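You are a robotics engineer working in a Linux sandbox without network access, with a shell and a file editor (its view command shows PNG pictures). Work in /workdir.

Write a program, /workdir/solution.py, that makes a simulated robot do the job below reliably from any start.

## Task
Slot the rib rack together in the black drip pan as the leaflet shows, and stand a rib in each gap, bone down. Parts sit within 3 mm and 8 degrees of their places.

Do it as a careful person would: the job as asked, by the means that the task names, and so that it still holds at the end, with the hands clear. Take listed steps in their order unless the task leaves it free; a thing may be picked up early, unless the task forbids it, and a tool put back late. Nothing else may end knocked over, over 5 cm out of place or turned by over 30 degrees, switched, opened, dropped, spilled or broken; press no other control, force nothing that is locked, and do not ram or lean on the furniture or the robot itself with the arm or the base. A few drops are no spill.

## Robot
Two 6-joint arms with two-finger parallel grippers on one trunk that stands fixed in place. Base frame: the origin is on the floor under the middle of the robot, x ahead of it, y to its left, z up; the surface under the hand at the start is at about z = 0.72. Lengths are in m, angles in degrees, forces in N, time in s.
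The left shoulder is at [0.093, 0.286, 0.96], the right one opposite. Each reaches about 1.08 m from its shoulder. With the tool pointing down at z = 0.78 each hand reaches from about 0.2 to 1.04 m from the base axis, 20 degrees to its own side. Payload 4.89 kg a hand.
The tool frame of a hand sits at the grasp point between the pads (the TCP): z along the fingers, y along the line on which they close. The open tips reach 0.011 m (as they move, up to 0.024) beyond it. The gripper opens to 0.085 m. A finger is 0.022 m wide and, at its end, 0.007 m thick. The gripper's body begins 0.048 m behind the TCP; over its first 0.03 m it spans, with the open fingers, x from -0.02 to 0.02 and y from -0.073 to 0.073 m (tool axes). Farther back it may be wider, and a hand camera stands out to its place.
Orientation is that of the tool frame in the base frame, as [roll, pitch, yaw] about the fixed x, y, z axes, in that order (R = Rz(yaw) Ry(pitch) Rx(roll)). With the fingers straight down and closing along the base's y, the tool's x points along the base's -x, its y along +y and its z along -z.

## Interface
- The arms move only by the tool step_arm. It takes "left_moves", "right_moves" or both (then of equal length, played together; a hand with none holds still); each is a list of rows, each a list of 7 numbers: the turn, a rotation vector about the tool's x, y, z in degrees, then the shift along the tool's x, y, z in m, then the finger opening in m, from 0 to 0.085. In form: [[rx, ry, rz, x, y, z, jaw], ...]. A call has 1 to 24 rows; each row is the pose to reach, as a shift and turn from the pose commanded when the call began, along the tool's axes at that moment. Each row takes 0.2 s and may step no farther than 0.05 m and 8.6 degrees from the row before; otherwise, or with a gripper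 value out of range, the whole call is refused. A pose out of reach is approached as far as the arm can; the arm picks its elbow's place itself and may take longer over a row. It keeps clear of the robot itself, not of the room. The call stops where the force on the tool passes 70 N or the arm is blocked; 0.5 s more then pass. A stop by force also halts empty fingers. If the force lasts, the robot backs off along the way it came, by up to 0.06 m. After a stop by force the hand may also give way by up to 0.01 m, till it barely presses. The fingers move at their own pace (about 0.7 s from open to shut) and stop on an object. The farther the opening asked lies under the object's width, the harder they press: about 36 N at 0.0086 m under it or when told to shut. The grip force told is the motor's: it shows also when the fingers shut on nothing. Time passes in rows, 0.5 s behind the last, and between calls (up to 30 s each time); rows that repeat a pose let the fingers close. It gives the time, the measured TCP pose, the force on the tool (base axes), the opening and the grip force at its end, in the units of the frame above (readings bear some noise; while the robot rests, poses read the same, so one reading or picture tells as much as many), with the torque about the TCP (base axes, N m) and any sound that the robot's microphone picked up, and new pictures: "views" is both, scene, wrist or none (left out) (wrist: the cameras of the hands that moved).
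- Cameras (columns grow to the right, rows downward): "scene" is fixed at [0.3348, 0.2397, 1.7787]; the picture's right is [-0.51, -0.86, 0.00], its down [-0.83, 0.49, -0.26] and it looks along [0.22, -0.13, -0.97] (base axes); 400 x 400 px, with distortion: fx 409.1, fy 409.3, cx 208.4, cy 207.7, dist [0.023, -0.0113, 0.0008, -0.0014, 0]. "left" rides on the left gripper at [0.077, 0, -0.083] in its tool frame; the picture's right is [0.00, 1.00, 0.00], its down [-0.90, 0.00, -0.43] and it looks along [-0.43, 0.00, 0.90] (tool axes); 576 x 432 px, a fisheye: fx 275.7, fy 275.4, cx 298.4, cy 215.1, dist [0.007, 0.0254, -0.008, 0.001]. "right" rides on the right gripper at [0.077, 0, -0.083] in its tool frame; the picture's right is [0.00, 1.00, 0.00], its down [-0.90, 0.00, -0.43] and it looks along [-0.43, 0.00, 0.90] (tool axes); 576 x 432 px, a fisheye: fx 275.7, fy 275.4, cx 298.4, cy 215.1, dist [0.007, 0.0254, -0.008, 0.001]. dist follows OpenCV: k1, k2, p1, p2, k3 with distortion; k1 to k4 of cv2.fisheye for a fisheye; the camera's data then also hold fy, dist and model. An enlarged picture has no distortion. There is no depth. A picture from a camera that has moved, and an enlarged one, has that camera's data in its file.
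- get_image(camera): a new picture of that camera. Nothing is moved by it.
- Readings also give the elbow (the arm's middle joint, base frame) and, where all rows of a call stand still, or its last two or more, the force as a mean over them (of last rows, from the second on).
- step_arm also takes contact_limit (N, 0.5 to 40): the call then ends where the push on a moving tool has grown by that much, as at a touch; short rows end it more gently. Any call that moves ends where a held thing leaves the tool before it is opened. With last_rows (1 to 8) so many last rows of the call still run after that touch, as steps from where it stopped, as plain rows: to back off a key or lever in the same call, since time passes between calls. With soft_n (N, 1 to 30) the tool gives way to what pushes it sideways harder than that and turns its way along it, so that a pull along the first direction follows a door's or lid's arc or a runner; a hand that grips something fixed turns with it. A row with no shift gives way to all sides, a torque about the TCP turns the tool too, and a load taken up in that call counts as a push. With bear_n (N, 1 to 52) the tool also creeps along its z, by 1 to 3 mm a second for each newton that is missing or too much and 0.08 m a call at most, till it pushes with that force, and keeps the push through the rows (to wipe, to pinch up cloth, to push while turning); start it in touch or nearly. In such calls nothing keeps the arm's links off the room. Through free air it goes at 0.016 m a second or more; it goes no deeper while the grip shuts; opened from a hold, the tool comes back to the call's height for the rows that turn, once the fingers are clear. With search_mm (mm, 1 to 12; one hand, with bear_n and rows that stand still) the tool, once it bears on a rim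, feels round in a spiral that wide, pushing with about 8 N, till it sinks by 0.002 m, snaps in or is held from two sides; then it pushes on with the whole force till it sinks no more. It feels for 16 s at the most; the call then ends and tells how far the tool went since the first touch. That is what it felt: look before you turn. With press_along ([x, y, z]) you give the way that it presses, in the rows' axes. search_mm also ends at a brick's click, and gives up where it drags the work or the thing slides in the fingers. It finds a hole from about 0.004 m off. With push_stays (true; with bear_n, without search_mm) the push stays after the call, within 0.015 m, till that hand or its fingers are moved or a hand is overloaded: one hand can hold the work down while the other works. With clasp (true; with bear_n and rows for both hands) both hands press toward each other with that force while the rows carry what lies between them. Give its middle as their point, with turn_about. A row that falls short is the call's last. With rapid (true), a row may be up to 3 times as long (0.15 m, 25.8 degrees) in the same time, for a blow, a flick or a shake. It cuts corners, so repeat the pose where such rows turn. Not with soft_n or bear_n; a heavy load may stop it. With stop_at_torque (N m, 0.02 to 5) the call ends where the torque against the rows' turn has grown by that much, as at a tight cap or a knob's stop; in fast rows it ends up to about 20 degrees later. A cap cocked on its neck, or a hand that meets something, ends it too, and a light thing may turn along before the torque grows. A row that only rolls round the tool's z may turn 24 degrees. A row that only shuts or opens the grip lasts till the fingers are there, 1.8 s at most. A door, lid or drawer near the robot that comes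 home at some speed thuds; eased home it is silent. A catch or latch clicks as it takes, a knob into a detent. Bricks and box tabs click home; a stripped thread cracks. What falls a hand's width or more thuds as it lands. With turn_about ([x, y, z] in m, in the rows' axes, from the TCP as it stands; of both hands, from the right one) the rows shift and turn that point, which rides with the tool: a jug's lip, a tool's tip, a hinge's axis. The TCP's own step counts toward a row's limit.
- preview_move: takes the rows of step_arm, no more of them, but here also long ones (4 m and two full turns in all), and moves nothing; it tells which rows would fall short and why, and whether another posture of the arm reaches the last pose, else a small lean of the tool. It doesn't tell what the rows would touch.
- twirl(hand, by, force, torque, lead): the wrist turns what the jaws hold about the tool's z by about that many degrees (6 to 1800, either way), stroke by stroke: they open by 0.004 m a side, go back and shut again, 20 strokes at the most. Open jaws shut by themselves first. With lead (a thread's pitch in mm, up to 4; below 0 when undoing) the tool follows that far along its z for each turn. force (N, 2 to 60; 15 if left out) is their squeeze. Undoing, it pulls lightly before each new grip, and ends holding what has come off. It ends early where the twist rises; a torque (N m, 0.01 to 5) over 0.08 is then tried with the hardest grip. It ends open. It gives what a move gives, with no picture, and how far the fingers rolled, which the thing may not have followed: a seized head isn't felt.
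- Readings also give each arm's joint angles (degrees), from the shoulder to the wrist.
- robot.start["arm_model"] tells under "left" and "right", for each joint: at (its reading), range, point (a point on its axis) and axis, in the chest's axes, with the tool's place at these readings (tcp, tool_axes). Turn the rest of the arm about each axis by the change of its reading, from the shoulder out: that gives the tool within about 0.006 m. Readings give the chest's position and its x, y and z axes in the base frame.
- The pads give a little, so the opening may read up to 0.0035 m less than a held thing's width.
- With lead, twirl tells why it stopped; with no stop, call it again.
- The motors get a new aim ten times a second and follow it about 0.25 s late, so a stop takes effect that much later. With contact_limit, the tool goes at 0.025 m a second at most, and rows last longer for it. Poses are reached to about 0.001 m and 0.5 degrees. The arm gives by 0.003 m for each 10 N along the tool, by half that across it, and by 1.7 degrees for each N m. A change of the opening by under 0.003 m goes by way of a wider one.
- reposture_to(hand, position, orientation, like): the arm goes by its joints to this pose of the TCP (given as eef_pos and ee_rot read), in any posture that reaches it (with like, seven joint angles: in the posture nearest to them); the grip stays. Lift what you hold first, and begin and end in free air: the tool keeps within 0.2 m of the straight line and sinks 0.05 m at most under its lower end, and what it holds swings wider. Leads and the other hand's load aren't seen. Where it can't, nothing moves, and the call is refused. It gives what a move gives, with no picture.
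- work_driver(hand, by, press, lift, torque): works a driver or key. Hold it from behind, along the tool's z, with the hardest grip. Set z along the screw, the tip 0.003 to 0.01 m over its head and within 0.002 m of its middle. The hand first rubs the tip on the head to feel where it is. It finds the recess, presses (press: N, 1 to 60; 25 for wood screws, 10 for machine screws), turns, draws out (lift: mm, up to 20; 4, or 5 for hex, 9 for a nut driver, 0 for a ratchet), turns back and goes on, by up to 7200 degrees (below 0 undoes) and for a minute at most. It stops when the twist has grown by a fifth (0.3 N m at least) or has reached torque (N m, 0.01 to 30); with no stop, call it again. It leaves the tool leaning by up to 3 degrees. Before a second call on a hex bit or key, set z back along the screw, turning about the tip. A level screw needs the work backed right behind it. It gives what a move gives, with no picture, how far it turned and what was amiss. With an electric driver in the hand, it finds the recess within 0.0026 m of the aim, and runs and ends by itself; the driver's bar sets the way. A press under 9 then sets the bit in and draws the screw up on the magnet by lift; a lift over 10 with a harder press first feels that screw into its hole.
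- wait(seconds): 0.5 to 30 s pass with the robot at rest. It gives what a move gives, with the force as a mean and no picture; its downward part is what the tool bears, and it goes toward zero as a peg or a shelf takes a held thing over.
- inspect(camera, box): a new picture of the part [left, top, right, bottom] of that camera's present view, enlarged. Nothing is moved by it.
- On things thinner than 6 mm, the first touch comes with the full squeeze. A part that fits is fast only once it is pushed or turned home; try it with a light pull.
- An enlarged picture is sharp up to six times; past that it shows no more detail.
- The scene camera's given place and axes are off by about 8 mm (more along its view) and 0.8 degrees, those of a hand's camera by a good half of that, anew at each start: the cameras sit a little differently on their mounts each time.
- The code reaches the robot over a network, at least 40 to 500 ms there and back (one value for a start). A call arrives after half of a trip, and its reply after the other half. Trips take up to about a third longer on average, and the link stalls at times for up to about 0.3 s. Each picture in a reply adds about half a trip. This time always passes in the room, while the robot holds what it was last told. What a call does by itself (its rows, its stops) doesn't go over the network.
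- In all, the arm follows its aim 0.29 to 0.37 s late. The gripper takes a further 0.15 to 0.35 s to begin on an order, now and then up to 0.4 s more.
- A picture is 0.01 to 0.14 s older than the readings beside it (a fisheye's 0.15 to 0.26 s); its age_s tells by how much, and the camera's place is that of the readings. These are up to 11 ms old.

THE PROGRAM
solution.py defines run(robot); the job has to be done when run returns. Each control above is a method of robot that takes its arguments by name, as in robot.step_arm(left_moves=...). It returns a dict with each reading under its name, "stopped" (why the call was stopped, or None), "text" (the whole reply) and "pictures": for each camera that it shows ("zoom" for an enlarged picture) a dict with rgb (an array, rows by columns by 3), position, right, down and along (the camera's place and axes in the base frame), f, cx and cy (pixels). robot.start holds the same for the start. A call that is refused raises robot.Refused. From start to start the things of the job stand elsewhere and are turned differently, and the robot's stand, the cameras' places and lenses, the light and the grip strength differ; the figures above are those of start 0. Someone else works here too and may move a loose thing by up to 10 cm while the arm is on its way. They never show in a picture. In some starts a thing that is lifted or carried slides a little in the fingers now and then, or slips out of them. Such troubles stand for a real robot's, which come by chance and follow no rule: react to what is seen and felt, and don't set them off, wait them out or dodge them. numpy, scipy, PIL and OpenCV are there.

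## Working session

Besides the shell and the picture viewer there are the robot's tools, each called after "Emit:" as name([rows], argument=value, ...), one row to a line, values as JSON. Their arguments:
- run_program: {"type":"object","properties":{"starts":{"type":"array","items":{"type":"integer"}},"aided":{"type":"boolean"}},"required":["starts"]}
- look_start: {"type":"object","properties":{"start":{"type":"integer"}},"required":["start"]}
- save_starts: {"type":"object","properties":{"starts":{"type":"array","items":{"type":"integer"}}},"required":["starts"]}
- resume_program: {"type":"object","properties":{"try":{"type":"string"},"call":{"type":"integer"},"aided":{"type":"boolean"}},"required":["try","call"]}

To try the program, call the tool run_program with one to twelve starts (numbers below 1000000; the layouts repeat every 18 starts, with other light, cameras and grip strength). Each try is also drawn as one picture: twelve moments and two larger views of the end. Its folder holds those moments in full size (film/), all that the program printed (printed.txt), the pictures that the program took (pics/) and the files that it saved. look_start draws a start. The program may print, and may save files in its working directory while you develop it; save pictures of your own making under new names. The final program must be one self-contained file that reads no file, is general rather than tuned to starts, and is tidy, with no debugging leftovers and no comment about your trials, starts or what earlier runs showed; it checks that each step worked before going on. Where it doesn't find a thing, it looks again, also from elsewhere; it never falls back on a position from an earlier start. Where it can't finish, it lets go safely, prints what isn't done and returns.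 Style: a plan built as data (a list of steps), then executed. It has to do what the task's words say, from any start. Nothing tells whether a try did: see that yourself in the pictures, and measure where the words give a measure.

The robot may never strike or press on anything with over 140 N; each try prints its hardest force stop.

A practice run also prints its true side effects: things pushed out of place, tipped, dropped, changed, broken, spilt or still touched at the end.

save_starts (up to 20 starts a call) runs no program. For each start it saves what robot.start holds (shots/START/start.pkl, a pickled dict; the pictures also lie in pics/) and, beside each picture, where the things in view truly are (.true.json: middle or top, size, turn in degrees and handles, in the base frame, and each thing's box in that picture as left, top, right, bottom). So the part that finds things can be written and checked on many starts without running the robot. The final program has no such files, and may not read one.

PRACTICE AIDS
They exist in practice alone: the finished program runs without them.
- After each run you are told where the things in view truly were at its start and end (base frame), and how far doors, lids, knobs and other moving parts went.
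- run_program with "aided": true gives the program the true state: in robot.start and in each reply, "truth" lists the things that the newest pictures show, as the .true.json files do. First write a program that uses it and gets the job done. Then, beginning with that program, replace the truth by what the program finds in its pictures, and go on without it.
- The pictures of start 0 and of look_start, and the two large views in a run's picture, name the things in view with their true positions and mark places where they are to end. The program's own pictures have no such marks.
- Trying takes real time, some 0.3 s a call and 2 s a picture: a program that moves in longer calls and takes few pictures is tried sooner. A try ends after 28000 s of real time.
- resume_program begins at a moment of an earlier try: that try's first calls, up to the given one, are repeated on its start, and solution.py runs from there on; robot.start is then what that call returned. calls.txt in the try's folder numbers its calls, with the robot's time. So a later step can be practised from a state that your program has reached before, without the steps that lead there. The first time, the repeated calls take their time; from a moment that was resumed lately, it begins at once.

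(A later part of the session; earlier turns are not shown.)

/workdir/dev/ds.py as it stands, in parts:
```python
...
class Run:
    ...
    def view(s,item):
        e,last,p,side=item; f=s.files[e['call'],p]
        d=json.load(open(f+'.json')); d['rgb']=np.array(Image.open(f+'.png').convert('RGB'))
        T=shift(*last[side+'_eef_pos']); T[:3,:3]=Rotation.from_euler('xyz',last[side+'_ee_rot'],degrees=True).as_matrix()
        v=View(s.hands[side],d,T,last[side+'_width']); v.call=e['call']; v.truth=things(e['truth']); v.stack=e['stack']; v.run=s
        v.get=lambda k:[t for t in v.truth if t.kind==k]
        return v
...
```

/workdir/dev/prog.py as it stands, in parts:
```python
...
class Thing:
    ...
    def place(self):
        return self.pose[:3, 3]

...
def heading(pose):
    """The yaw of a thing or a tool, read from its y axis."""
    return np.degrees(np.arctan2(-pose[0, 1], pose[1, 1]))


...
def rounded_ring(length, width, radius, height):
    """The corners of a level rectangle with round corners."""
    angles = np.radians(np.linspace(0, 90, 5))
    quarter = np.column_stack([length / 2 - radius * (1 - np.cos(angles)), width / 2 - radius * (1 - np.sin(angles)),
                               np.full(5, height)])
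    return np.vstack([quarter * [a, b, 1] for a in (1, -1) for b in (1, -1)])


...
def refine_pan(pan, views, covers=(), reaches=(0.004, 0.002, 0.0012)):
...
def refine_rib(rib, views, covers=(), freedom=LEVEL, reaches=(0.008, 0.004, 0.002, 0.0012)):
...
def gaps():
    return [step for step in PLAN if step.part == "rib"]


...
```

```bash
cd /workdir/dev; export OMP_NUM_THREADS=1 OPENBLAS_NUM_THREADS=1; cat > acc.py <<'E'
from ds import *
from multiprocessing import Pool
np.set_printoptions(suppress=True,precision=2,linewidth=200)
def one(d):
    r=Run(d); its=[i for i in r.items if 'inspect' in i[0]['stack'] and i[0]['stack'][1:3]==['look','check_rib'] or 'inspect' in i[0]['stack'] and i[0]['stack'][:2]==['look','check_rib']]
    if len(its)<4: return None
    vs=[r.view(i) for i in its[-4:]]; T={}
    for v in vs:
        for t in v.truth: T[t.kind,tuple(np.round(t.place/0.027))]=t
    T=list(T.values()); pan=[t for t in T if t.kind=='pan']; D=[t for t in T if t.kind=='divider']; R=[t for t in T if t.kind=='rail']
    if not pan: return None
    pan=pan[0]; c=[pan.place[:2]]*2
    for t in R: c.append(t.place[:2]-(0.035*np.sign(t.place[0]-pan.place[0]),0))
    for t in D: c.append(t.place[:2]-(0,0.055*np.round((t.place[1]-pan.place[1])/0.055)))
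    c=np.mean(c,0); out=[]
    for v,st in zip(vs,gaps()):
        nom=c+(0,st.along); rib=min([t for t in T if t.kind=='rib'],key=lambda t:np.linalg.norm(t.place[:2]-nom))
        pp,sh,n=refine_pan(pan,[v],[t for t in T if t.kind!='pan'])
        rp,sh2,n2=refine_rib(rib,[v],[t for t in T if t.kind in('rib','divider') and t is not rib])
        out.append([*(rib.place[:2]-nom)*1000,*(pp[:2,3]-c)*1000,*(rp[:2,3]-rib.place[:2])*1000,heading(pan.pose)])
    return r.name,np.array(out)
if __name__=='__main__':
    ds=[d for p in(sys.argv[1:] or ['02[0-6]_*']) for d in sorted(glob.glob('/workdir/runs/'+p)) if os.path.exists(d+'/mount.pkl')]
    res=[x for x in Pool(2).map(one,ds) if x]
    for n,o in res: print(n,'true x',o[:,0],'y',o[:,1],'pan',o[:,2:4].mean(0),'rib',o[:,4:6].mean(0),o[0,6].round())
    A=np.vstack([o for n,o in res if abs(o[0,6])<0.5]); print(len(A),'mean',A.mean(0),'sd',A.std(0)); print('dist',np.percentile(np.hypot(A[:,0],A[:,1]),(50,90,97,100)))
    print('rel',(A[:,4:6]-A[:,2:4]).mean(0),(A[:,4:6]-A[:,2:4]).std(0))
E
python3 acc.py
```

```text
020_start120 true x [0.11 0.11 1.11 1.11] y [-0.28 -1.28  0.72 -0.28] pan [ 1.69 -0.77] rib [ 0.64 -0.12] -0.0
020_start122 true x [1. 0. 1. 2.] y [-1.06  0.94  0.94  0.94] pan [ 0.39 -0.08] rib [-0.22  0.42] -0.0
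020_start125 true x [-0.11 -0.11 -0.11 -0.11] y [ 0.72 -0.28 -0.28  0.72] pan [ 0.23 -0.02] rib [-0.49  0.6 ] -0.0
021_start126 true x [ 0.22 -0.78  0.22  2.22] y [ 0.83 -0.17 -2.17  0.83] pan [-0.55  0.93] rib [-0.49  1.27] -0.0
021_start127 true x [1. 0. 1. 2.] y [-0.39  0.61  0.61  1.61] pan [0.21 0.07] rib [-0.58 -0.25] -0.0
021_start128 true x [-0.78  0.22 -0.78  0.22] y [ 0.72  0.72 -0.28 -1.28] pan [ 0.55 -0.2 ] rib [0.26 0.52] -0.0
021_start136 true x [0. 1. 0. 0.] y [-0.5 -0.5  0.5 -1.5] pan [ 1.54 -0.72] rib [ 0.46 -0.45] -0.0
021_start137 true x [ 2.11  1.11 -0.89  0.11] y [-0.28  0.72  0.72  0.72] pan [-0.32  0.14] rib [-0.83  0.21] -1.0
021_start142 true x [0.56 0.56 0.56 0.56] y [-1.28  0.72  0.72 -0.28] pan [ 0.84 -0.36] rib [-0.25  0.2 ] -0.0
023_start132 true x [0.67 1.67 0.67 1.67] y [ 1.28 -0.72 -1.72 -1.72] pan [ 0.27 -0.69] rib [-0.07 -0.61] -0.0
023_start142 true x [ 0.  0.  0. -1.] y [ 1.5  1.5 -0.5 -1.5] pan [0.79 0.1 ] rib [0.17 0.1 ] -0.0
023_start20 true x [-0.  1. -0. -0.] y [ 1.06  0.06 -0.94 -0.94] pan [ 0.7  -0.27] rib [-0.23 -0.44] -0.0
023_start31 true x [1. 0. 1. 1.] y [ 0.5 -1.5  1.5 -0.5] pan [0.5  0.21] rib [-0.53  0.14] -0.0
023_start5 true x [1.78 0.78 0.78 0.78] y [-0.28  0.72 -0.28 -2.28] pan [ 0.66 -0.19] rib [-0.34  0.29] -0.0
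023_start50 true x [0.67 0.67 0.67 0.67] y [ 0.72  0.72 -0.28 -0.28] pan [0.52 0.04] rib [-0.7  -0.13] -0.0
023_start76 true x [ 2.11  1.11  0.11 -0.89] y [ 1.06  1.06  0.06 -0.94] pan [0.71 0.05] rib [ 0.02 -0.08] -1.0
023_start80 true x [ 1.  1.  0. -1.] y [ 0.5 -0.5  0.5 -1.5] pan [ 0.48 -0.17] rib [0.12 0.31] -0.0
024_start150 true x [-0.56 -0.56  0.44  2.44] y [ 1.72  1.72  0.72 -0.28] pan [0.66 0.28] rib [-0.53  0.58] 1.0
024_start151 true x [-0.44 -0.44  2.56  1.56] y [ 1.72 -0.28 -0.28 -1.28] pan [0.24 0.3 ] rib [-0.22  0.99] 1.0
024_start155 true x [ 0. -1.  0.  0.] y [ 1.17  1.17 -0.83 -0.83] pan [0.22 0.08] rib [-0.66 -0.49] -0.0
024_start157 true x [-0.22 -0.22  0.78  0.78] y [ 1.17  1.17  0.17 -0.83] pan [ 0.71 -0.32] rib [-0.21 -1.14] -0.0
024_start166 true x [-0.11  0.89  0.89 -0.11] y [ 1.17  1.17 -0.83  0.17] pan [-0.17  0.14] rib [-1.08  0.48] -0.0
024_start168 true x [ 0.78  1.78  0.78 -0.22] y [1.61 0.61 0.61 0.61] pan [0.11 1.12] rib [-0.25  1.12] -0.0
024_start171 true x [-0.11 -1.11  0.89  0.89] y [ 0.28  0.28 -0.72 -1.72] pan [ 0.78 -0.11] rib [ 0.01 -0.36] -0.0
024_start173 true x [ 1.44  1.44  2.44 -0.56] y [ 0.94  0.94 -0.06 -1.06] pan [1.3  0.36] rib [-0.06  0.33] -0.0
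026_start148 true x [ 0.56  0.56 -0.44  0.56] y [ 1.17  0.17  0.17 -0.83] pan [0.41 0.04] rib [0.33 0.47] -0.0
026_start153 true x [-0.22 -0.22 -1.22 -1.22] y [1.06 0.06 0.06 0.06] pan [-0.16 -0.2 ] rib [-0.32  0.59] -0.0
026_start185 true x [ 0.67  1.67 -0.33  0.67] y [ 1.06 -0.94 -0.94 -0.94] pan [ 0.72 -0.25] rib [-0.01  0.25] -0.0
026_start186 true x [0.33 0.33 0.33 1.33] y [ 1.06 -0.94 -0.94 -0.94] pan [ 0.63 -0.38] rib [-0.64  0.48] -0.0
026_start188 true x [ 0.67  1.67  0.67 -0.33] y [ 1.5 -0.5  0.5 -0.5] pan [0.63 0.01] rib [ 0.18 -0.36] -0.0
104 mean [ 0.44  0.02  0.54 -0.06 -0.19  0.12  0.  ] sd [0.76 0.95 0.56 0.48 0.49 0.59 0.  ]
dist [1.12 1.84 2.39 2.57]
rel [-0.73  0.19] [0.53 0.56]
```

```bash
cd /workdir/dev; export OMP_NUM_THREADS=1 OPENBLAS_NUM_THREADS=1; cat > t.py <<'E'
from ds import *
import prog
from multiprocessing import Pool
np.set_printoptions(suppress=True,precision=2,linewidth=200)
P=[(0.1893,0.3093,0.0105,-0.0063),(0.1893,0.3093,0.0115,-0.0063),(0.1893,0.3093,0.012,-0.0063),(0.19,0.31,0.012,-0.0063),(0.1886,0.3086,0.012,-0.0063),(0.1893,0.3093,0.013,-0.0063),(0.1893,0.3093,0.012,-0.009),(0.1893,0.3093,0.012,-0.003)]
def one(d):
    r=Run(d); out={}
    its=[i for i in r.items if ('lower' in i[0]['stack'] or 'check_rib' in i[0]['stack'] or 'locate_pan' in i[0]['stack']) and 'gather_ribs' not in i[0]['stack']][:30]
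    for it in its:
        v=r.view(it)
        if not v.get('pan'): continue
        p=v.get('pan')[0]
        if abs(heading(p.pose))>0.5: continue
        cov=[t for t in v.truth if t.kind!='pan' and t.tilt<5]
        kind='study' if 'locate_pan' in v.stack else 'rib' if 'check_rib' in v.stack else 'lowrib' if 'bring_rib' in v.stack else 'lower'
        for k,(a,b,h1,h0) in enumerate(P):
            prog.PAN_BODY=np.vstack([rounded_ring(a,b, 0.017, height) for height in (h1,h0)])
            pose,share,count=refine_pan(p,[v],cov)
            out.setdefault((kind,k),[]).append([*((pose[:2,3]-p.place[:2])*1000),share])
    return out
ds=[d for p in('023_*','024_*','025_*','026_*','021_*') for d in sorted(glob.glob('/workdir/runs/'+p)) if os.path.exists(d+'/mount.pkl')]
res=Pool(2).map(one,ds)
for k,p in enumerate(P):
    print(p,end=' ')
    for kind in('lower','lowrib','rib','study'):
        A=np.vstack([o[kind,k] for o in res if (kind,k) in o]); print('|',kind,A[:,:2].mean(0),A[:,:2].std(0),np.percentile(A[:,2],3).round(2),end=' ')
    print()
E
time python3 t.py
```

```text
(0.1893, 0.3093, 0.0105, -0.0063) | lower [0.33 0.22] [0.67 0.93] 0.85 | lowrib [0.54 0.04] [0.56 0.68] 0.82 | rib [0.54 0.  ] [0.54 0.67] 0.89 | study [-0.22  0.39] [0.64 0.72] 0.84 
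(0.1893, 0.3093, 0.0115, -0.0063) | lower [0.02 0.3 ] [0.71 0.99] 0.83 | lowrib [0.3  0.15] [0.59 0.67] 0.81 | rib [0.29 0.06] [0.56 0.68] 0.89 | study [-0.52  0.44] [0.68 0.72] 0.84 
(0.1893, 0.3093, 0.012, -0.0063) | lower [-0.17  0.37] [0.79 1.03] 0.8 | lowrib [0.23 0.22] [0.62 0.69] 0.81 | rib [0.23 0.08] [0.59 0.73] 0.86 | study [-0.68  0.47] [0.7  0.72] 0.83 
(0.19, 0.31, 0.012, -0.0063) | lower [-0.21  0.4 ] [0.88 1.03] 0.8 | lowrib [0.42 0.3 ] [0.69 0.78] 0.81 | rib [0.44 0.1 ] [0.65 0.83] 0.83 | study [-0.58  0.48] [0.67 0.72] 0.82 
(0.1886, 0.3086, 0.012, -0.0063) | lower [-0.12  0.32] [0.76 1.05] 0.81 | lowrib [0.07 0.15] [0.58 0.69] 0.81 | rib [0.06 0.07] [0.55 0.72] 0.89 | study [-0.77  0.45] [0.72 0.75] 0.83 
(0.1893, 0.3093, 0.013, -0.0063) | lower [-0.57  0.41] [1.13 1.21] 0.79 | lowrib [0.14 0.38] [0.72 0.83] 0.81 | rib [0.2  0.14] [0.68 0.94] 0.84 | study [-0.98  0.51] [0.74 0.74] 0.81 
(0.1893, 0.3093, 0.012, -0.009) | lower [-0.15  0.36] [0.79 1.04] 0.82 | lowrib [0.26 0.22] [0.61 0.69] 0.81 | rib [0.24 0.08] [0.59 0.73] 0.86 | study [-0.31  0.38] [0.61 0.77] 0.85 
(0.1893, 0.3093, 0.012, -0.003) | lower [-0.19  0.36] [0.81 1.03] 0.8 | lowrib [0.2  0.23] [0.65 0.69] 0.81 | rib [0.21 0.09] [0.62 0.74] 0.86 | study [-1.12  0.63] [1.04 0.8 ] 0.76 
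real	1m22.394s
user	2m32.406s
sys	0m1.819s
```

```bash
cd /workdir; ls; ls dev; wc -l src/*.py solution.py; cmp solution.py dev/good_027.txt && echo same; awk 'length>120 {print FILENAME": "FNR": "length}' src/*.py
```

```text
dev
pics
runs
shots
solution.py
src
start0
tab.py
a1.py
a2.py
acc.py
base.py
brief.py
build.py
cases.py
collect.py
drops.py
ds.py
e1.py
e10.py
e11.py
e12.py
e13.py
e14.py
e15.py
e2.py
e3.py
e4.py
e5.py
e6.py
e7.py
e8.py
e9.py
ends.py
ev.py
fake.py
fb.py
good_027.txt
lg.py
mini.py
mont.py
off.py
off2.py
off3.py
offline.py
pl.py
prog.py
rand.py
randmix.py
randplate.py
randrib.py
rb.py
reach.py
shrub.py
slip.py
spy.py
stub.py
t.py
t2.py
    68 src/00_head.py
   112 src/10_geometry.py
   128 src/20_camera.py
   150 src/30_arm.py
    70 src/40_calibration.py
   146 src/41_fitting.py
    56 src/42_pan.py
    90 src/43_plates.py
   124 src/44_ribs.py
   174 src/45_fallen.py
   105 src/50_moves.py
   202 src/55_looking.py
   201 src/57_grips.py
   196 src/60_handling.py
   207 src/65_job.py
    37 src/70_plan.py
  2096 solution.py
  4162 total
same
src/43_plates.py: 55: 122
src/45_fallen.py: 15: 125
src/45_fallen.py: 85: 121
src/57_grips.py: 95: 121
src/57_grips.py: 192: 128
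src/60_handling.py: 175: 133
```

```bash
cd /workdir; cat src/00_head.py src/10_geometry.py src/20_camera.py src/30_arm.py
```

```text
"""Slots the rib rack together in the drip pan and stands a rib in each gap.

The job is the list PLAN at the end of this file. Everything is found with the two hand cameras,
which are first calibrated against the still scene. A pose is a 4 x 4 matrix in the base frame;
a thing's own frame sits at its middle, with x along its length and z up.
"""
from contextlib import suppress
from dataclasses import dataclass
from functools import cache, cached_property
from itertools import combinations, product

import cv2
import numpy as np
from scipy.optimize import least_squares
from scipy.spatial.transform import Rotation

TABLE = 0.72
UP = np.array([0.0, 0.0, 1.0])

# Length, thickness and height of the things.
SIZE = {
    "pan": (0.19, 0.31, 0.024),
    "stand": (0.29, 0.174, 0.021),
    "rail": (0.27, 0.003, 0.036),
    "divider": (0.12, 0.003, 0.064),
    "rib": (0.144, 0.038, 0.052),
    "bone": (0.012, 0.026, 0.018),
    "leaflet": (0.44, 0.08, 0.28),
    "floor": (0.19, 0.31, 0.004),
    "long rim": (0.01, 0.31, 0.024),
    "short rim": (0.19, 0.01, 0.024),
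    "clip": (0.016, 0.022, 0.02),
    "rack": (0.13, 0.29, 0.2),
    "gripper": (0.04, 0.146, 0.174),
}
BEARERS = ("stand", "floor", "long rim", "short rim", "clip")
LEAFLET_LEAN = 20
ROUNDING = {"rib": 0.009}
CHAMFER = {"rail": 0.0, "divider": 0.016}
# Height of a part's foot over the table where it belongs, its way down from where it may first touch,
# and from where it has least play.
SEAT_FOOT = {"rail": 0.004, "divider": 0.010, "rib": 0.040}
ENTRY = {"rail": 0.018, "divider": 0.030, "rib": 0.034}
NARROWS = {"rail": 0.018, "divider": 0.014, "rib": 0.0}
GROOVES = (-0.07, -0.035, 0.0, 0.035, 0.07)
GROOVE_FOOT = 0.008


class Trouble(Exception):
    """A step cannot be finished."""


@dataclass(eq=False)
class Thing:
    kind: str
    pose: np.ndarray
    fumbles: int = 0

    @property
    def size(self):
        return np.array(SIZE[self.kind])

    @property
    def place(self):
        return self.pose[:3, 3]

    def at(self, pose):
        return Thing(self.kind, pose)
# ---------------------------------------------------------------- geometry

def shift(x=0.0, y=0.0, z=0.0):
    pose = np.eye(4)
    pose[:3, 3] = x, y, z
    return pose


def turn(axis, degrees):
    i, j = {"x": (1, 2), "y": (2, 0), "z": (0, 1)}[axis]
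    c, s = np.cos(np.radians(degrees)), np.sin(np.radians(degrees))
    pose = np.eye(4)
    pose[i, i], pose[i, j], pose[j, i], pose[j, j] = c, -s, s, c
    return pose


def twist(vector):
    """The pose made of a shift (m) and a rotation vector (radians)."""
    pose = shift(*vector[:3])
    pose[:3, :3] = Rotation.from_rotvec(vector[3:]).as_matrix()
    return pose


def untwist(pose):
    return np.r_[pose[:3, 3], Rotation.from_matrix(pose[:3, :3]).as_rotvec()]


def inverse(pose):
    return np.linalg.inv(pose)


def carry(pose, points):
    return np.asarray(points, float) @ pose[:3, :3].T + pose[:3, 3]


def unit(vectors):
    return vectors / np.maximum(np.linalg.norm(vectors, axis=-1, keepdims=True), 1e-12)


def raised(pose, height):
    return shift(z=height) @ pose


def moved(pose, way):
    return shift(*way) @ pose


def sweep(pose, way):
    """Poses close together on a straight way."""
    return [moved(pose, share * way) for share in np.linspace(0, 1, int(np.linalg.norm(way) / 0.003) + 2)]


def heading(pose):
    """The yaw of a thing or a tool, read from its y axis."""
    return np.degrees(np.arctan2(-pose[0, 1], pose[1, 1]))


def levelled(pose):
    """The level pose at the same place whose x axis heads the same way."""
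    return shift(*pose[:3, 3]) @ turn("z", np.degrees(np.arctan2(pose[1, 0], pose[0, 0])))


def tilt(pose, axis=2):
    """The angle between one of a pose's axes and straight up."""
    return np.degrees(np.arccos(np.clip(pose[2, axis], -1, 1)))


def apart(a, b):
    """Distance and angle between two poses."""
    change = untwist(inverse(a) @ b)
    return np.linalg.norm(change[:3]), np.degrees(np.linalg.norm(change[3:]))


def downward(yaw=0.0, pitch=0.0, roll=0.0):
    """A tool that points down; pitch leans its tips toward +x, roll toward +y."""
    return turn("z", yaw) @ turn("x", roll) @ turn("y", 180 - pitch)


def between(a, b, share):
    """A pose on the way from a to b; the yaw never passes through the robot's own direction."""
    yaw_a, yaw_b = heading(a), heading(b)
    lean_a, lean_b = (turn("z", -yaw_a) @ a)[:3, :3], (turn("z", -yaw_b) @ b)[:3, :3]
    change = Rotation.from_matrix(lean_a.T @ lean_b).as_rotvec()
    pose = shift(*(a[:3, 3] + share * (b[:3, 3] - a[:3, 3])))
    pose[:3, :3] = (turn("z", yaw_a + share * (yaw_b - yaw_a))[:3, :3] @ lean_a
                    @ Rotation.from_rotvec(share * change).as_matrix())
    return pose


def nearest_on(path, pose):
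    """The pose on a path that lies nearest to this one."""
    stops = [between(a, b, share) for a, b in zip(path, path[1:]) for share in np.linspace(0, 1, 13)]
    return min(stops, key=lambda stop: np.linalg.norm(stop[:3, 3] - pose[:3, 3]))


def box_distance(points, thing):
    """Signed distance of points from a thing's bounding box."""
    radius = ROUNDING.get(thing.kind, 0.0)
    beyond = np.abs(carry(inverse(thing.pose), points)) - thing.size / 2 + radius
    return np.linalg.norm(np.maximum(beyond, 0), axis=-1) + np.minimum(beyond.max(axis=-1), 0) - radius


def half_height(thing):
    return np.abs(thing.pose[2, :3]) @ thing.size / 2


def lattice(*ranges):
    return np.array(list(product(*ranges)), float)


def body_points(thing):
    return carry(thing.pose, thing.size * lattice(np.linspace(-0.5, 0.5, 41), (-0.4, 0.4), np.linspace(-0.45, 0.45, 9)))
# ---------------------------------------------------------------- pictures

def pixel_values(image, pixels):
    flat = np.clip(pixels, -9, 9999).astype(np.float32).reshape(-1, 2)
    padded = np.resize(flat, (len(flat) // 1024 + 1, 1024, 2))
    values = cv2.remap(image, padded, None, cv2.INTER_LINEAR).reshape(-1, *image.shape[2:])
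    return values[:len(flat)].reshape(pixels.shape[:-1] + image.shape[2:])


def ramp(values, low, high):
    return np.clip((values - low) / (high - low), 0, 1)


class View:
    """A hand camera's picture, placed with that hand's present calibration."""

    def __init__(self, hand, picture, tool, opening):
        self.hand, self.tool, self.opening = hand, tool, opening
        self.rgb = np.asarray(picture["rgb"], np.uint8)
        self.focal = np.array([picture["f"], picture.get("fy", picture["f"])])
        self.centre = np.array([picture["cx"], picture["cy"]])
        self.fisheye = picture["dist"] if picture.get("model") == "fisheye" else None
        given = shift(*picture["position"])
        given[:3, :3] = Rotation.from_matrix(
            np.column_stack([picture["right"], picture["down"], picture["along"]])).as_matrix()
        self.given = given

    @property
    def pose(self):
        return self.given @ self.hand.mount

    @property
    def eye(self):
        return self.pose[:3, 3]

    def spread(self, angle):
        k, square = self.fisheye, angle * angle
        return angle * (1 + square * (k[0] + square * (k[1] + square * (k[2] + square * k[3]))))

    def project(self, points):
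        local = carry(inverse(self.pose), points)
        side, depth = local[..., :2], local[..., 2:]
        if self.fisheye is None:
            return self.centre + self.focal * side / np.maximum(depth, 1e-6)
        radius = np.maximum(np.linalg.norm(side, axis=-1, keepdims=True), 1e-9)
        angle = np.minimum(np.arctan2(radius, depth), 1.6)
        return self.centre + self.focal * side / radius * self.spread(angle)

    @cached_property
    def open_area(self):
        """1 where the picture shows the room, 0 on the gripper and outside the lens's circle."""
        mask = np.zeros(self.rgb.shape[:2], np.uint8)
        if self.fisheye is None:
            mask[:] = 1
        else:
            cv2.circle(mask, tuple(int(c) for c in self.centre), int(1.1 * self.focal[0]), 1, -1)
        for piece in gripper_pieces(self.opening):
            corners = cv2.convexHull(self.project(carry(self.tool, piece)).astype(np.float32))
            cv2.fillConvexPoly(mask, np.clip(corners, -4000, 4000).astype(np.int32), 0)
        mask[:1], mask[-1:], mask[:, :1], mask[:, -1:] = 0, 0, 0, 0
        return cv2.erode(mask, np.ones((7, 7), np.uint8)).astype(np.float32)

    @cached_property
    def colour(self):
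        return cv2.GaussianBlur(self.rgb.astype(np.float32), (0, 0), 0.7)

    @cached_property
    def lightness(self):
        """Brightness, with 1 for the usual brightness of the room."""
        grey = self.colour.max(axis=2)
        return grey / float(np.percentile(grey[self.open_area > 0], 65))

    @cached_property
    def redness(self):
        red, green, blue = np.moveaxis(self.colour, 2, 0)
        return (red - np.maximum(green, blue)) / (red + 12)

    @cached_property
    def meatiness(self):
        return ramp(self.redness, 0.32, 0.48)

    @cached_property
    def darkness(self):
        return 1 - ramp(self.lightness, 0.38, 0.6)

    @cached_property
    def woodiness(self):
        red, green, blue = np.moveaxis(self.colour, 2, 0)
        yellow = (np.minimum(red, green) - blue) / (green + 12)
        return ramp(yellow, 0.16, 0.4) * ramp(self.redness, 0.02, 0.1) * (1 - ramp(self.redness, 0.38, 0.48))

    @cached_property
    def sheen(self):
        """High on bare metal that mirrors the sky, lower on wood, leaves and the pan."""
        return np.log(self.colour[..., 2] + 10) - 0.6 * np.log(self.colour[..., 0] + 10)

    @cached_property
    def shade(self):
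        """Colour on a scale on which an edge shows as well in the shade as in the light."""
        return np.log(self.colour + 25)

    @cached_property
    def slopes(self):
        """The products of the picture's slopes to the right and downward."""
        right, down = (cv2.Sobel(self.shade, -1, k, 1 - k, scale=0.125) for k in (1, 0))
        products = np.dstack([(right * right).sum(2), (right * down).sum(2), (down * down).sum(2)])
        return cv2.GaussianBlur(products, (0, 0), 0.8)

    def edges(self, points, directions):
        """How clearly the picture shows an edge through each point along its direction, and if the point is in view."""
        pixels = self.project(points)
        x, y = np.moveaxis(unit(self.project(points + 0.001 * directions) - pixels), -1, 0)
        xx, xy, yy = np.moveaxis(pixel_values(self.slopes, pixels), -1, 0)
        along = xx * x * x + 2 * xy * x * y + yy * y * y
        return np.tanh(np.sqrt(np.maximum(xx + yy - 6 * along, 0)) / 0.07), pixel_values(self.open_area, pixels)

    def sample(self, image, points):
        """The values of an image of this view at places in the room."""
        return pixel_values(image, self.project(points))

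    def bearings(self, pixels):
        """Unit rays of a fisheye's pixels, in the camera's own axes."""
        side = (pixels - self.centre) / self.focal
        radius = np.maximum(np.linalg.norm(side, axis=-1, keepdims=True), 1e-9)
        angle = radius.copy()
        for _ in range(12):
            angle += radius - self.spread(angle)
        return np.concatenate([side / radius * np.sin(angle), np.cos(angle)], axis=-1)
# ---------------------------------------------------------------- arms

PARKED = {"left": shift(0.36, 0.38, 1.05) @ downward(), "right": shift(0.42, -0.55, 1.05) @ downward()}
FINGER_TIP = 0.024
CAMERA = np.array([0.077, 0.0, -0.083])


def tip_reach(opening):
    """How far the finger tips stand out beyond the TCP at this opening."""
    return FINGER_TIP - 0.057 * (1 - np.sqrt(1 - ((opening / 2 - 0.005) / 0.057) ** 2))


@cache
def hand_points(opening, sink=0.0):
    """Points on the fingers, knuckles, body and camera, in the tool frame; all but the tips lower by `sink`."""
    tip, half = tip_reach(opening), opening / 2
    # The lowest points lie too close together for a plate to pass between them.
    across = np.linspace(-0.011, 0.011, 9)
    one_side = np.vstack([
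        lattice(across, half + np.array([0.001, 0.0035, 0.0065]), [tip]),
        lattice(across, half + np.linspace(0.0065, 0.013, 4), [tip - 0.0065]),
        lattice(across[::2], half + np.array([0.0065, 0.013]), tip - np.array([0.015, 0.025])),
        lattice(np.linspace(-0.019, 0.019, 5), half + np.linspace(0.012, 0.032, 8), [tip - 0.046]),
        lattice((-0.02, 0.0, 0.02), (0.02, 0.04, 0.06, min(0.073, 0.062 + half / 3)), (-0.05, -0.075)),
    ])
    camera = CAMERA + lattice((-0.02, 0.0, 0.02), (-0.018, 0.0, 0.018), (-0.02, 0.02))
    flange = lattice((-0.03, 0.03), (-0.03, 0.03), (-0.11, -0.15))
    return np.minimum(np.vstack([one_side, one_side * [1, -1, 1], camera, flange]) + (0, 0, sink), (1, 1, tip))


def gripper_pieces(opening):
    """Convex pieces that together cover what a hand's camera sees of its gripper."""
    tip, half = tip_reach(opening), opening / 2
    finger = lattice((-0.012, 0.012), half + np.array([-0.001, 0.008]), (tip + 0.001, tip - 0.04))
    back = lattice((-0.012, 0.012), half + np.array([0.0, 0.014]), (tip - 0.007, tip - 0.04))
    knuckle = lattice((-0.018, 0.018), half + np.array([-0.002, 0.032]), (tip - 0.042, tip - 0.055))
    links = lattice((-0.02, 0.02), (0.008, 0.07), (-0.07, -0.09))
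    side = [np.vstack([finger, back]), np.vstack([back[1::2], knuckle]), np.vstack([knuckle, links])]
    return side + [piece * [1, -1, 1] for piece in side] + [lattice((0, 0.036), (-0.04, 0, 0.04), (-0.069, -0.09))]


class Hand:
    """One arm with its gripper and camera. `aim` is the pose that it was last told."""

    STRETCH = 0.803

    def __init__(self, robot, side):
        self.robot, self.side = robot, side
        self.outward = 1 if side == "left" else -1
        model = robot.start["arm_model"][side]
        self.base = np.array(model["point"][0]) + robot.start["chest position"]
        self.reply = robot.start
        self.aim, self.readings = self.measured, 1
        self.jaw = min(self.width, 0.085)
        self.mount = np.eye(4)
        self.load = self.held = None

    @property
    def measured(self):
        pose = shift(*self.reply[self.side + "_eef_pos"])
        pose[:3, :3] = Rotation.from_euler("xyz", self.reply[self.side + "_ee_rot"], degrees=True).as_matrix()
        return pose

    @property
    def width(self):
        return self.reply[self.side + "_width"]

    @property
    def force(self):
        return np.array(self.reply[self.side + "_force"])

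    @property
    def parked(self):
        return apart(self.aim, PARKED[self.side])[0] < 0.02

    def span(self, thing):
        """How wide a thing is between the pads."""
        return thing.size[np.abs(self.held[:3, 1]).argmax()]

    def holds(self, thing):
        return abs(self.width - self.span(thing)) < (0.0018 if self.span(thing) < 0.01 else 0.007)

    def limb(self, tool):
        """Elbow, first wrist joint and sideways axis of the arm, and how far it is stretched."""
        wrist = tool[:3, 3] - 0.242 * tool[:3, 2]
        x, y, _ = wrist - self.base
        angle = np.arctan2(y, x) + self.outward * np.arcsin(min(1.0, 0.134 / np.hypot(x, y)))
        side = np.array([-np.sin(angle), np.cos(angle), 0.0])
        joint = wrist - 0.1 * unit(np.cross(tool[:3, 2], side)) + 0.134 * self.outward * side
        stretch = np.linalg.norm(joint - self.base)
        line = (joint - self.base) / stretch
        along = (0.425 ** 2 - 0.392 ** 2 + stretch ** 2) / (2 * stretch)
        rise = np.sqrt(max(0.425 ** 2 - along ** 2, 0.0))
        elbow = self.base + along * line + rise * unit(UP - line[2] * line)
        return elbow, joint, self.outward * side, stretch

    def reaches(self, tool):
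        return self.limb(tool)[3] < self.STRETCH

    def play(self, poses, **options):
        """Runs through poses, one a row. Returns why the arm stopped, or None."""
        for first in range(0, len(poses), 24):
            part, back = poses[first:first + 24], inverse(self.aim)
            changes = [untwist(back @ pose) for pose in part]
            rows = [[*map(float, np.degrees(c[3:])), *map(float, c[:3]), float(self.jaw)] for c in changes]
            self.reply = self.robot.step_arm(**{self.side + "_moves": rows}, **options)
            stopped = self.reply["stopped"] or ("out of reach" if "out of reach" in self.reply["text"] else None)
            if stopped:
                on_line = "row's line" in stopped
                self.aim = nearest_on([self.aim] + part, self.measured) if on_line else self.measured
                self.readings = 1 if on_line else 0
                return stopped
            # The aim is not told after a stop, so it is averaged from the readings that follow.
            self.readings = min(self.readings + 1, 8)
            error = untwist(inverse(part[-1]) @ self.measured)
            loaded = np.linalg.norm(self.force) > 4.5
            self.aim = part[-1] @ twist(error * (0 if loaded else 1 / self.readings))
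        return None

    def move(self, *goals, step=0.04, settle=0, **options):
        """Moves through the goals in straight lines, then rests for `settle` rows."""
        poses, last = [], self.aim
        for goal in goals:
            distance, angle = apart(last, goal)
            angle = max(angle, abs(heading(goal) - heading(last)))
            count = int(np.ceil(max(distance / step, angle / 6.5, 1)))
            poses += [between(last, goal, k / count) for k in range(1, count + 1)]
            last = goal
        return self.play(poses + [last] * settle, **options)

    def trimmed(self, goal):
        """What to aim at so that the tool comes to a goal nearby, given how far it is off its aim now."""
        return goal @ inverse(self.measured) @ self.aim

    def bear_down(self, width):
        """Bears down lightly; with a width (mm), it also feels round in a spiral till the held part sinks."""
        down = [float(part) for part in -self.aim[2, :3]]
        search = dict(search_mm=width) if width else {}
        self.play([self.aim] * (2 if width else 10), bear_n=8, press_along=down, **search)
        self.aim, self.readings = self.measured, 0

    def set_jaw(self, opening):
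        self.jaw = opening
        return self.play([self.aim])

    def view(self, reply, name):
        return View(self, reply["pictures"][name], self.measured, self.width)

    def look(self):
        return self.view(self.robot.get_image(camera=self.side), self.side)
```

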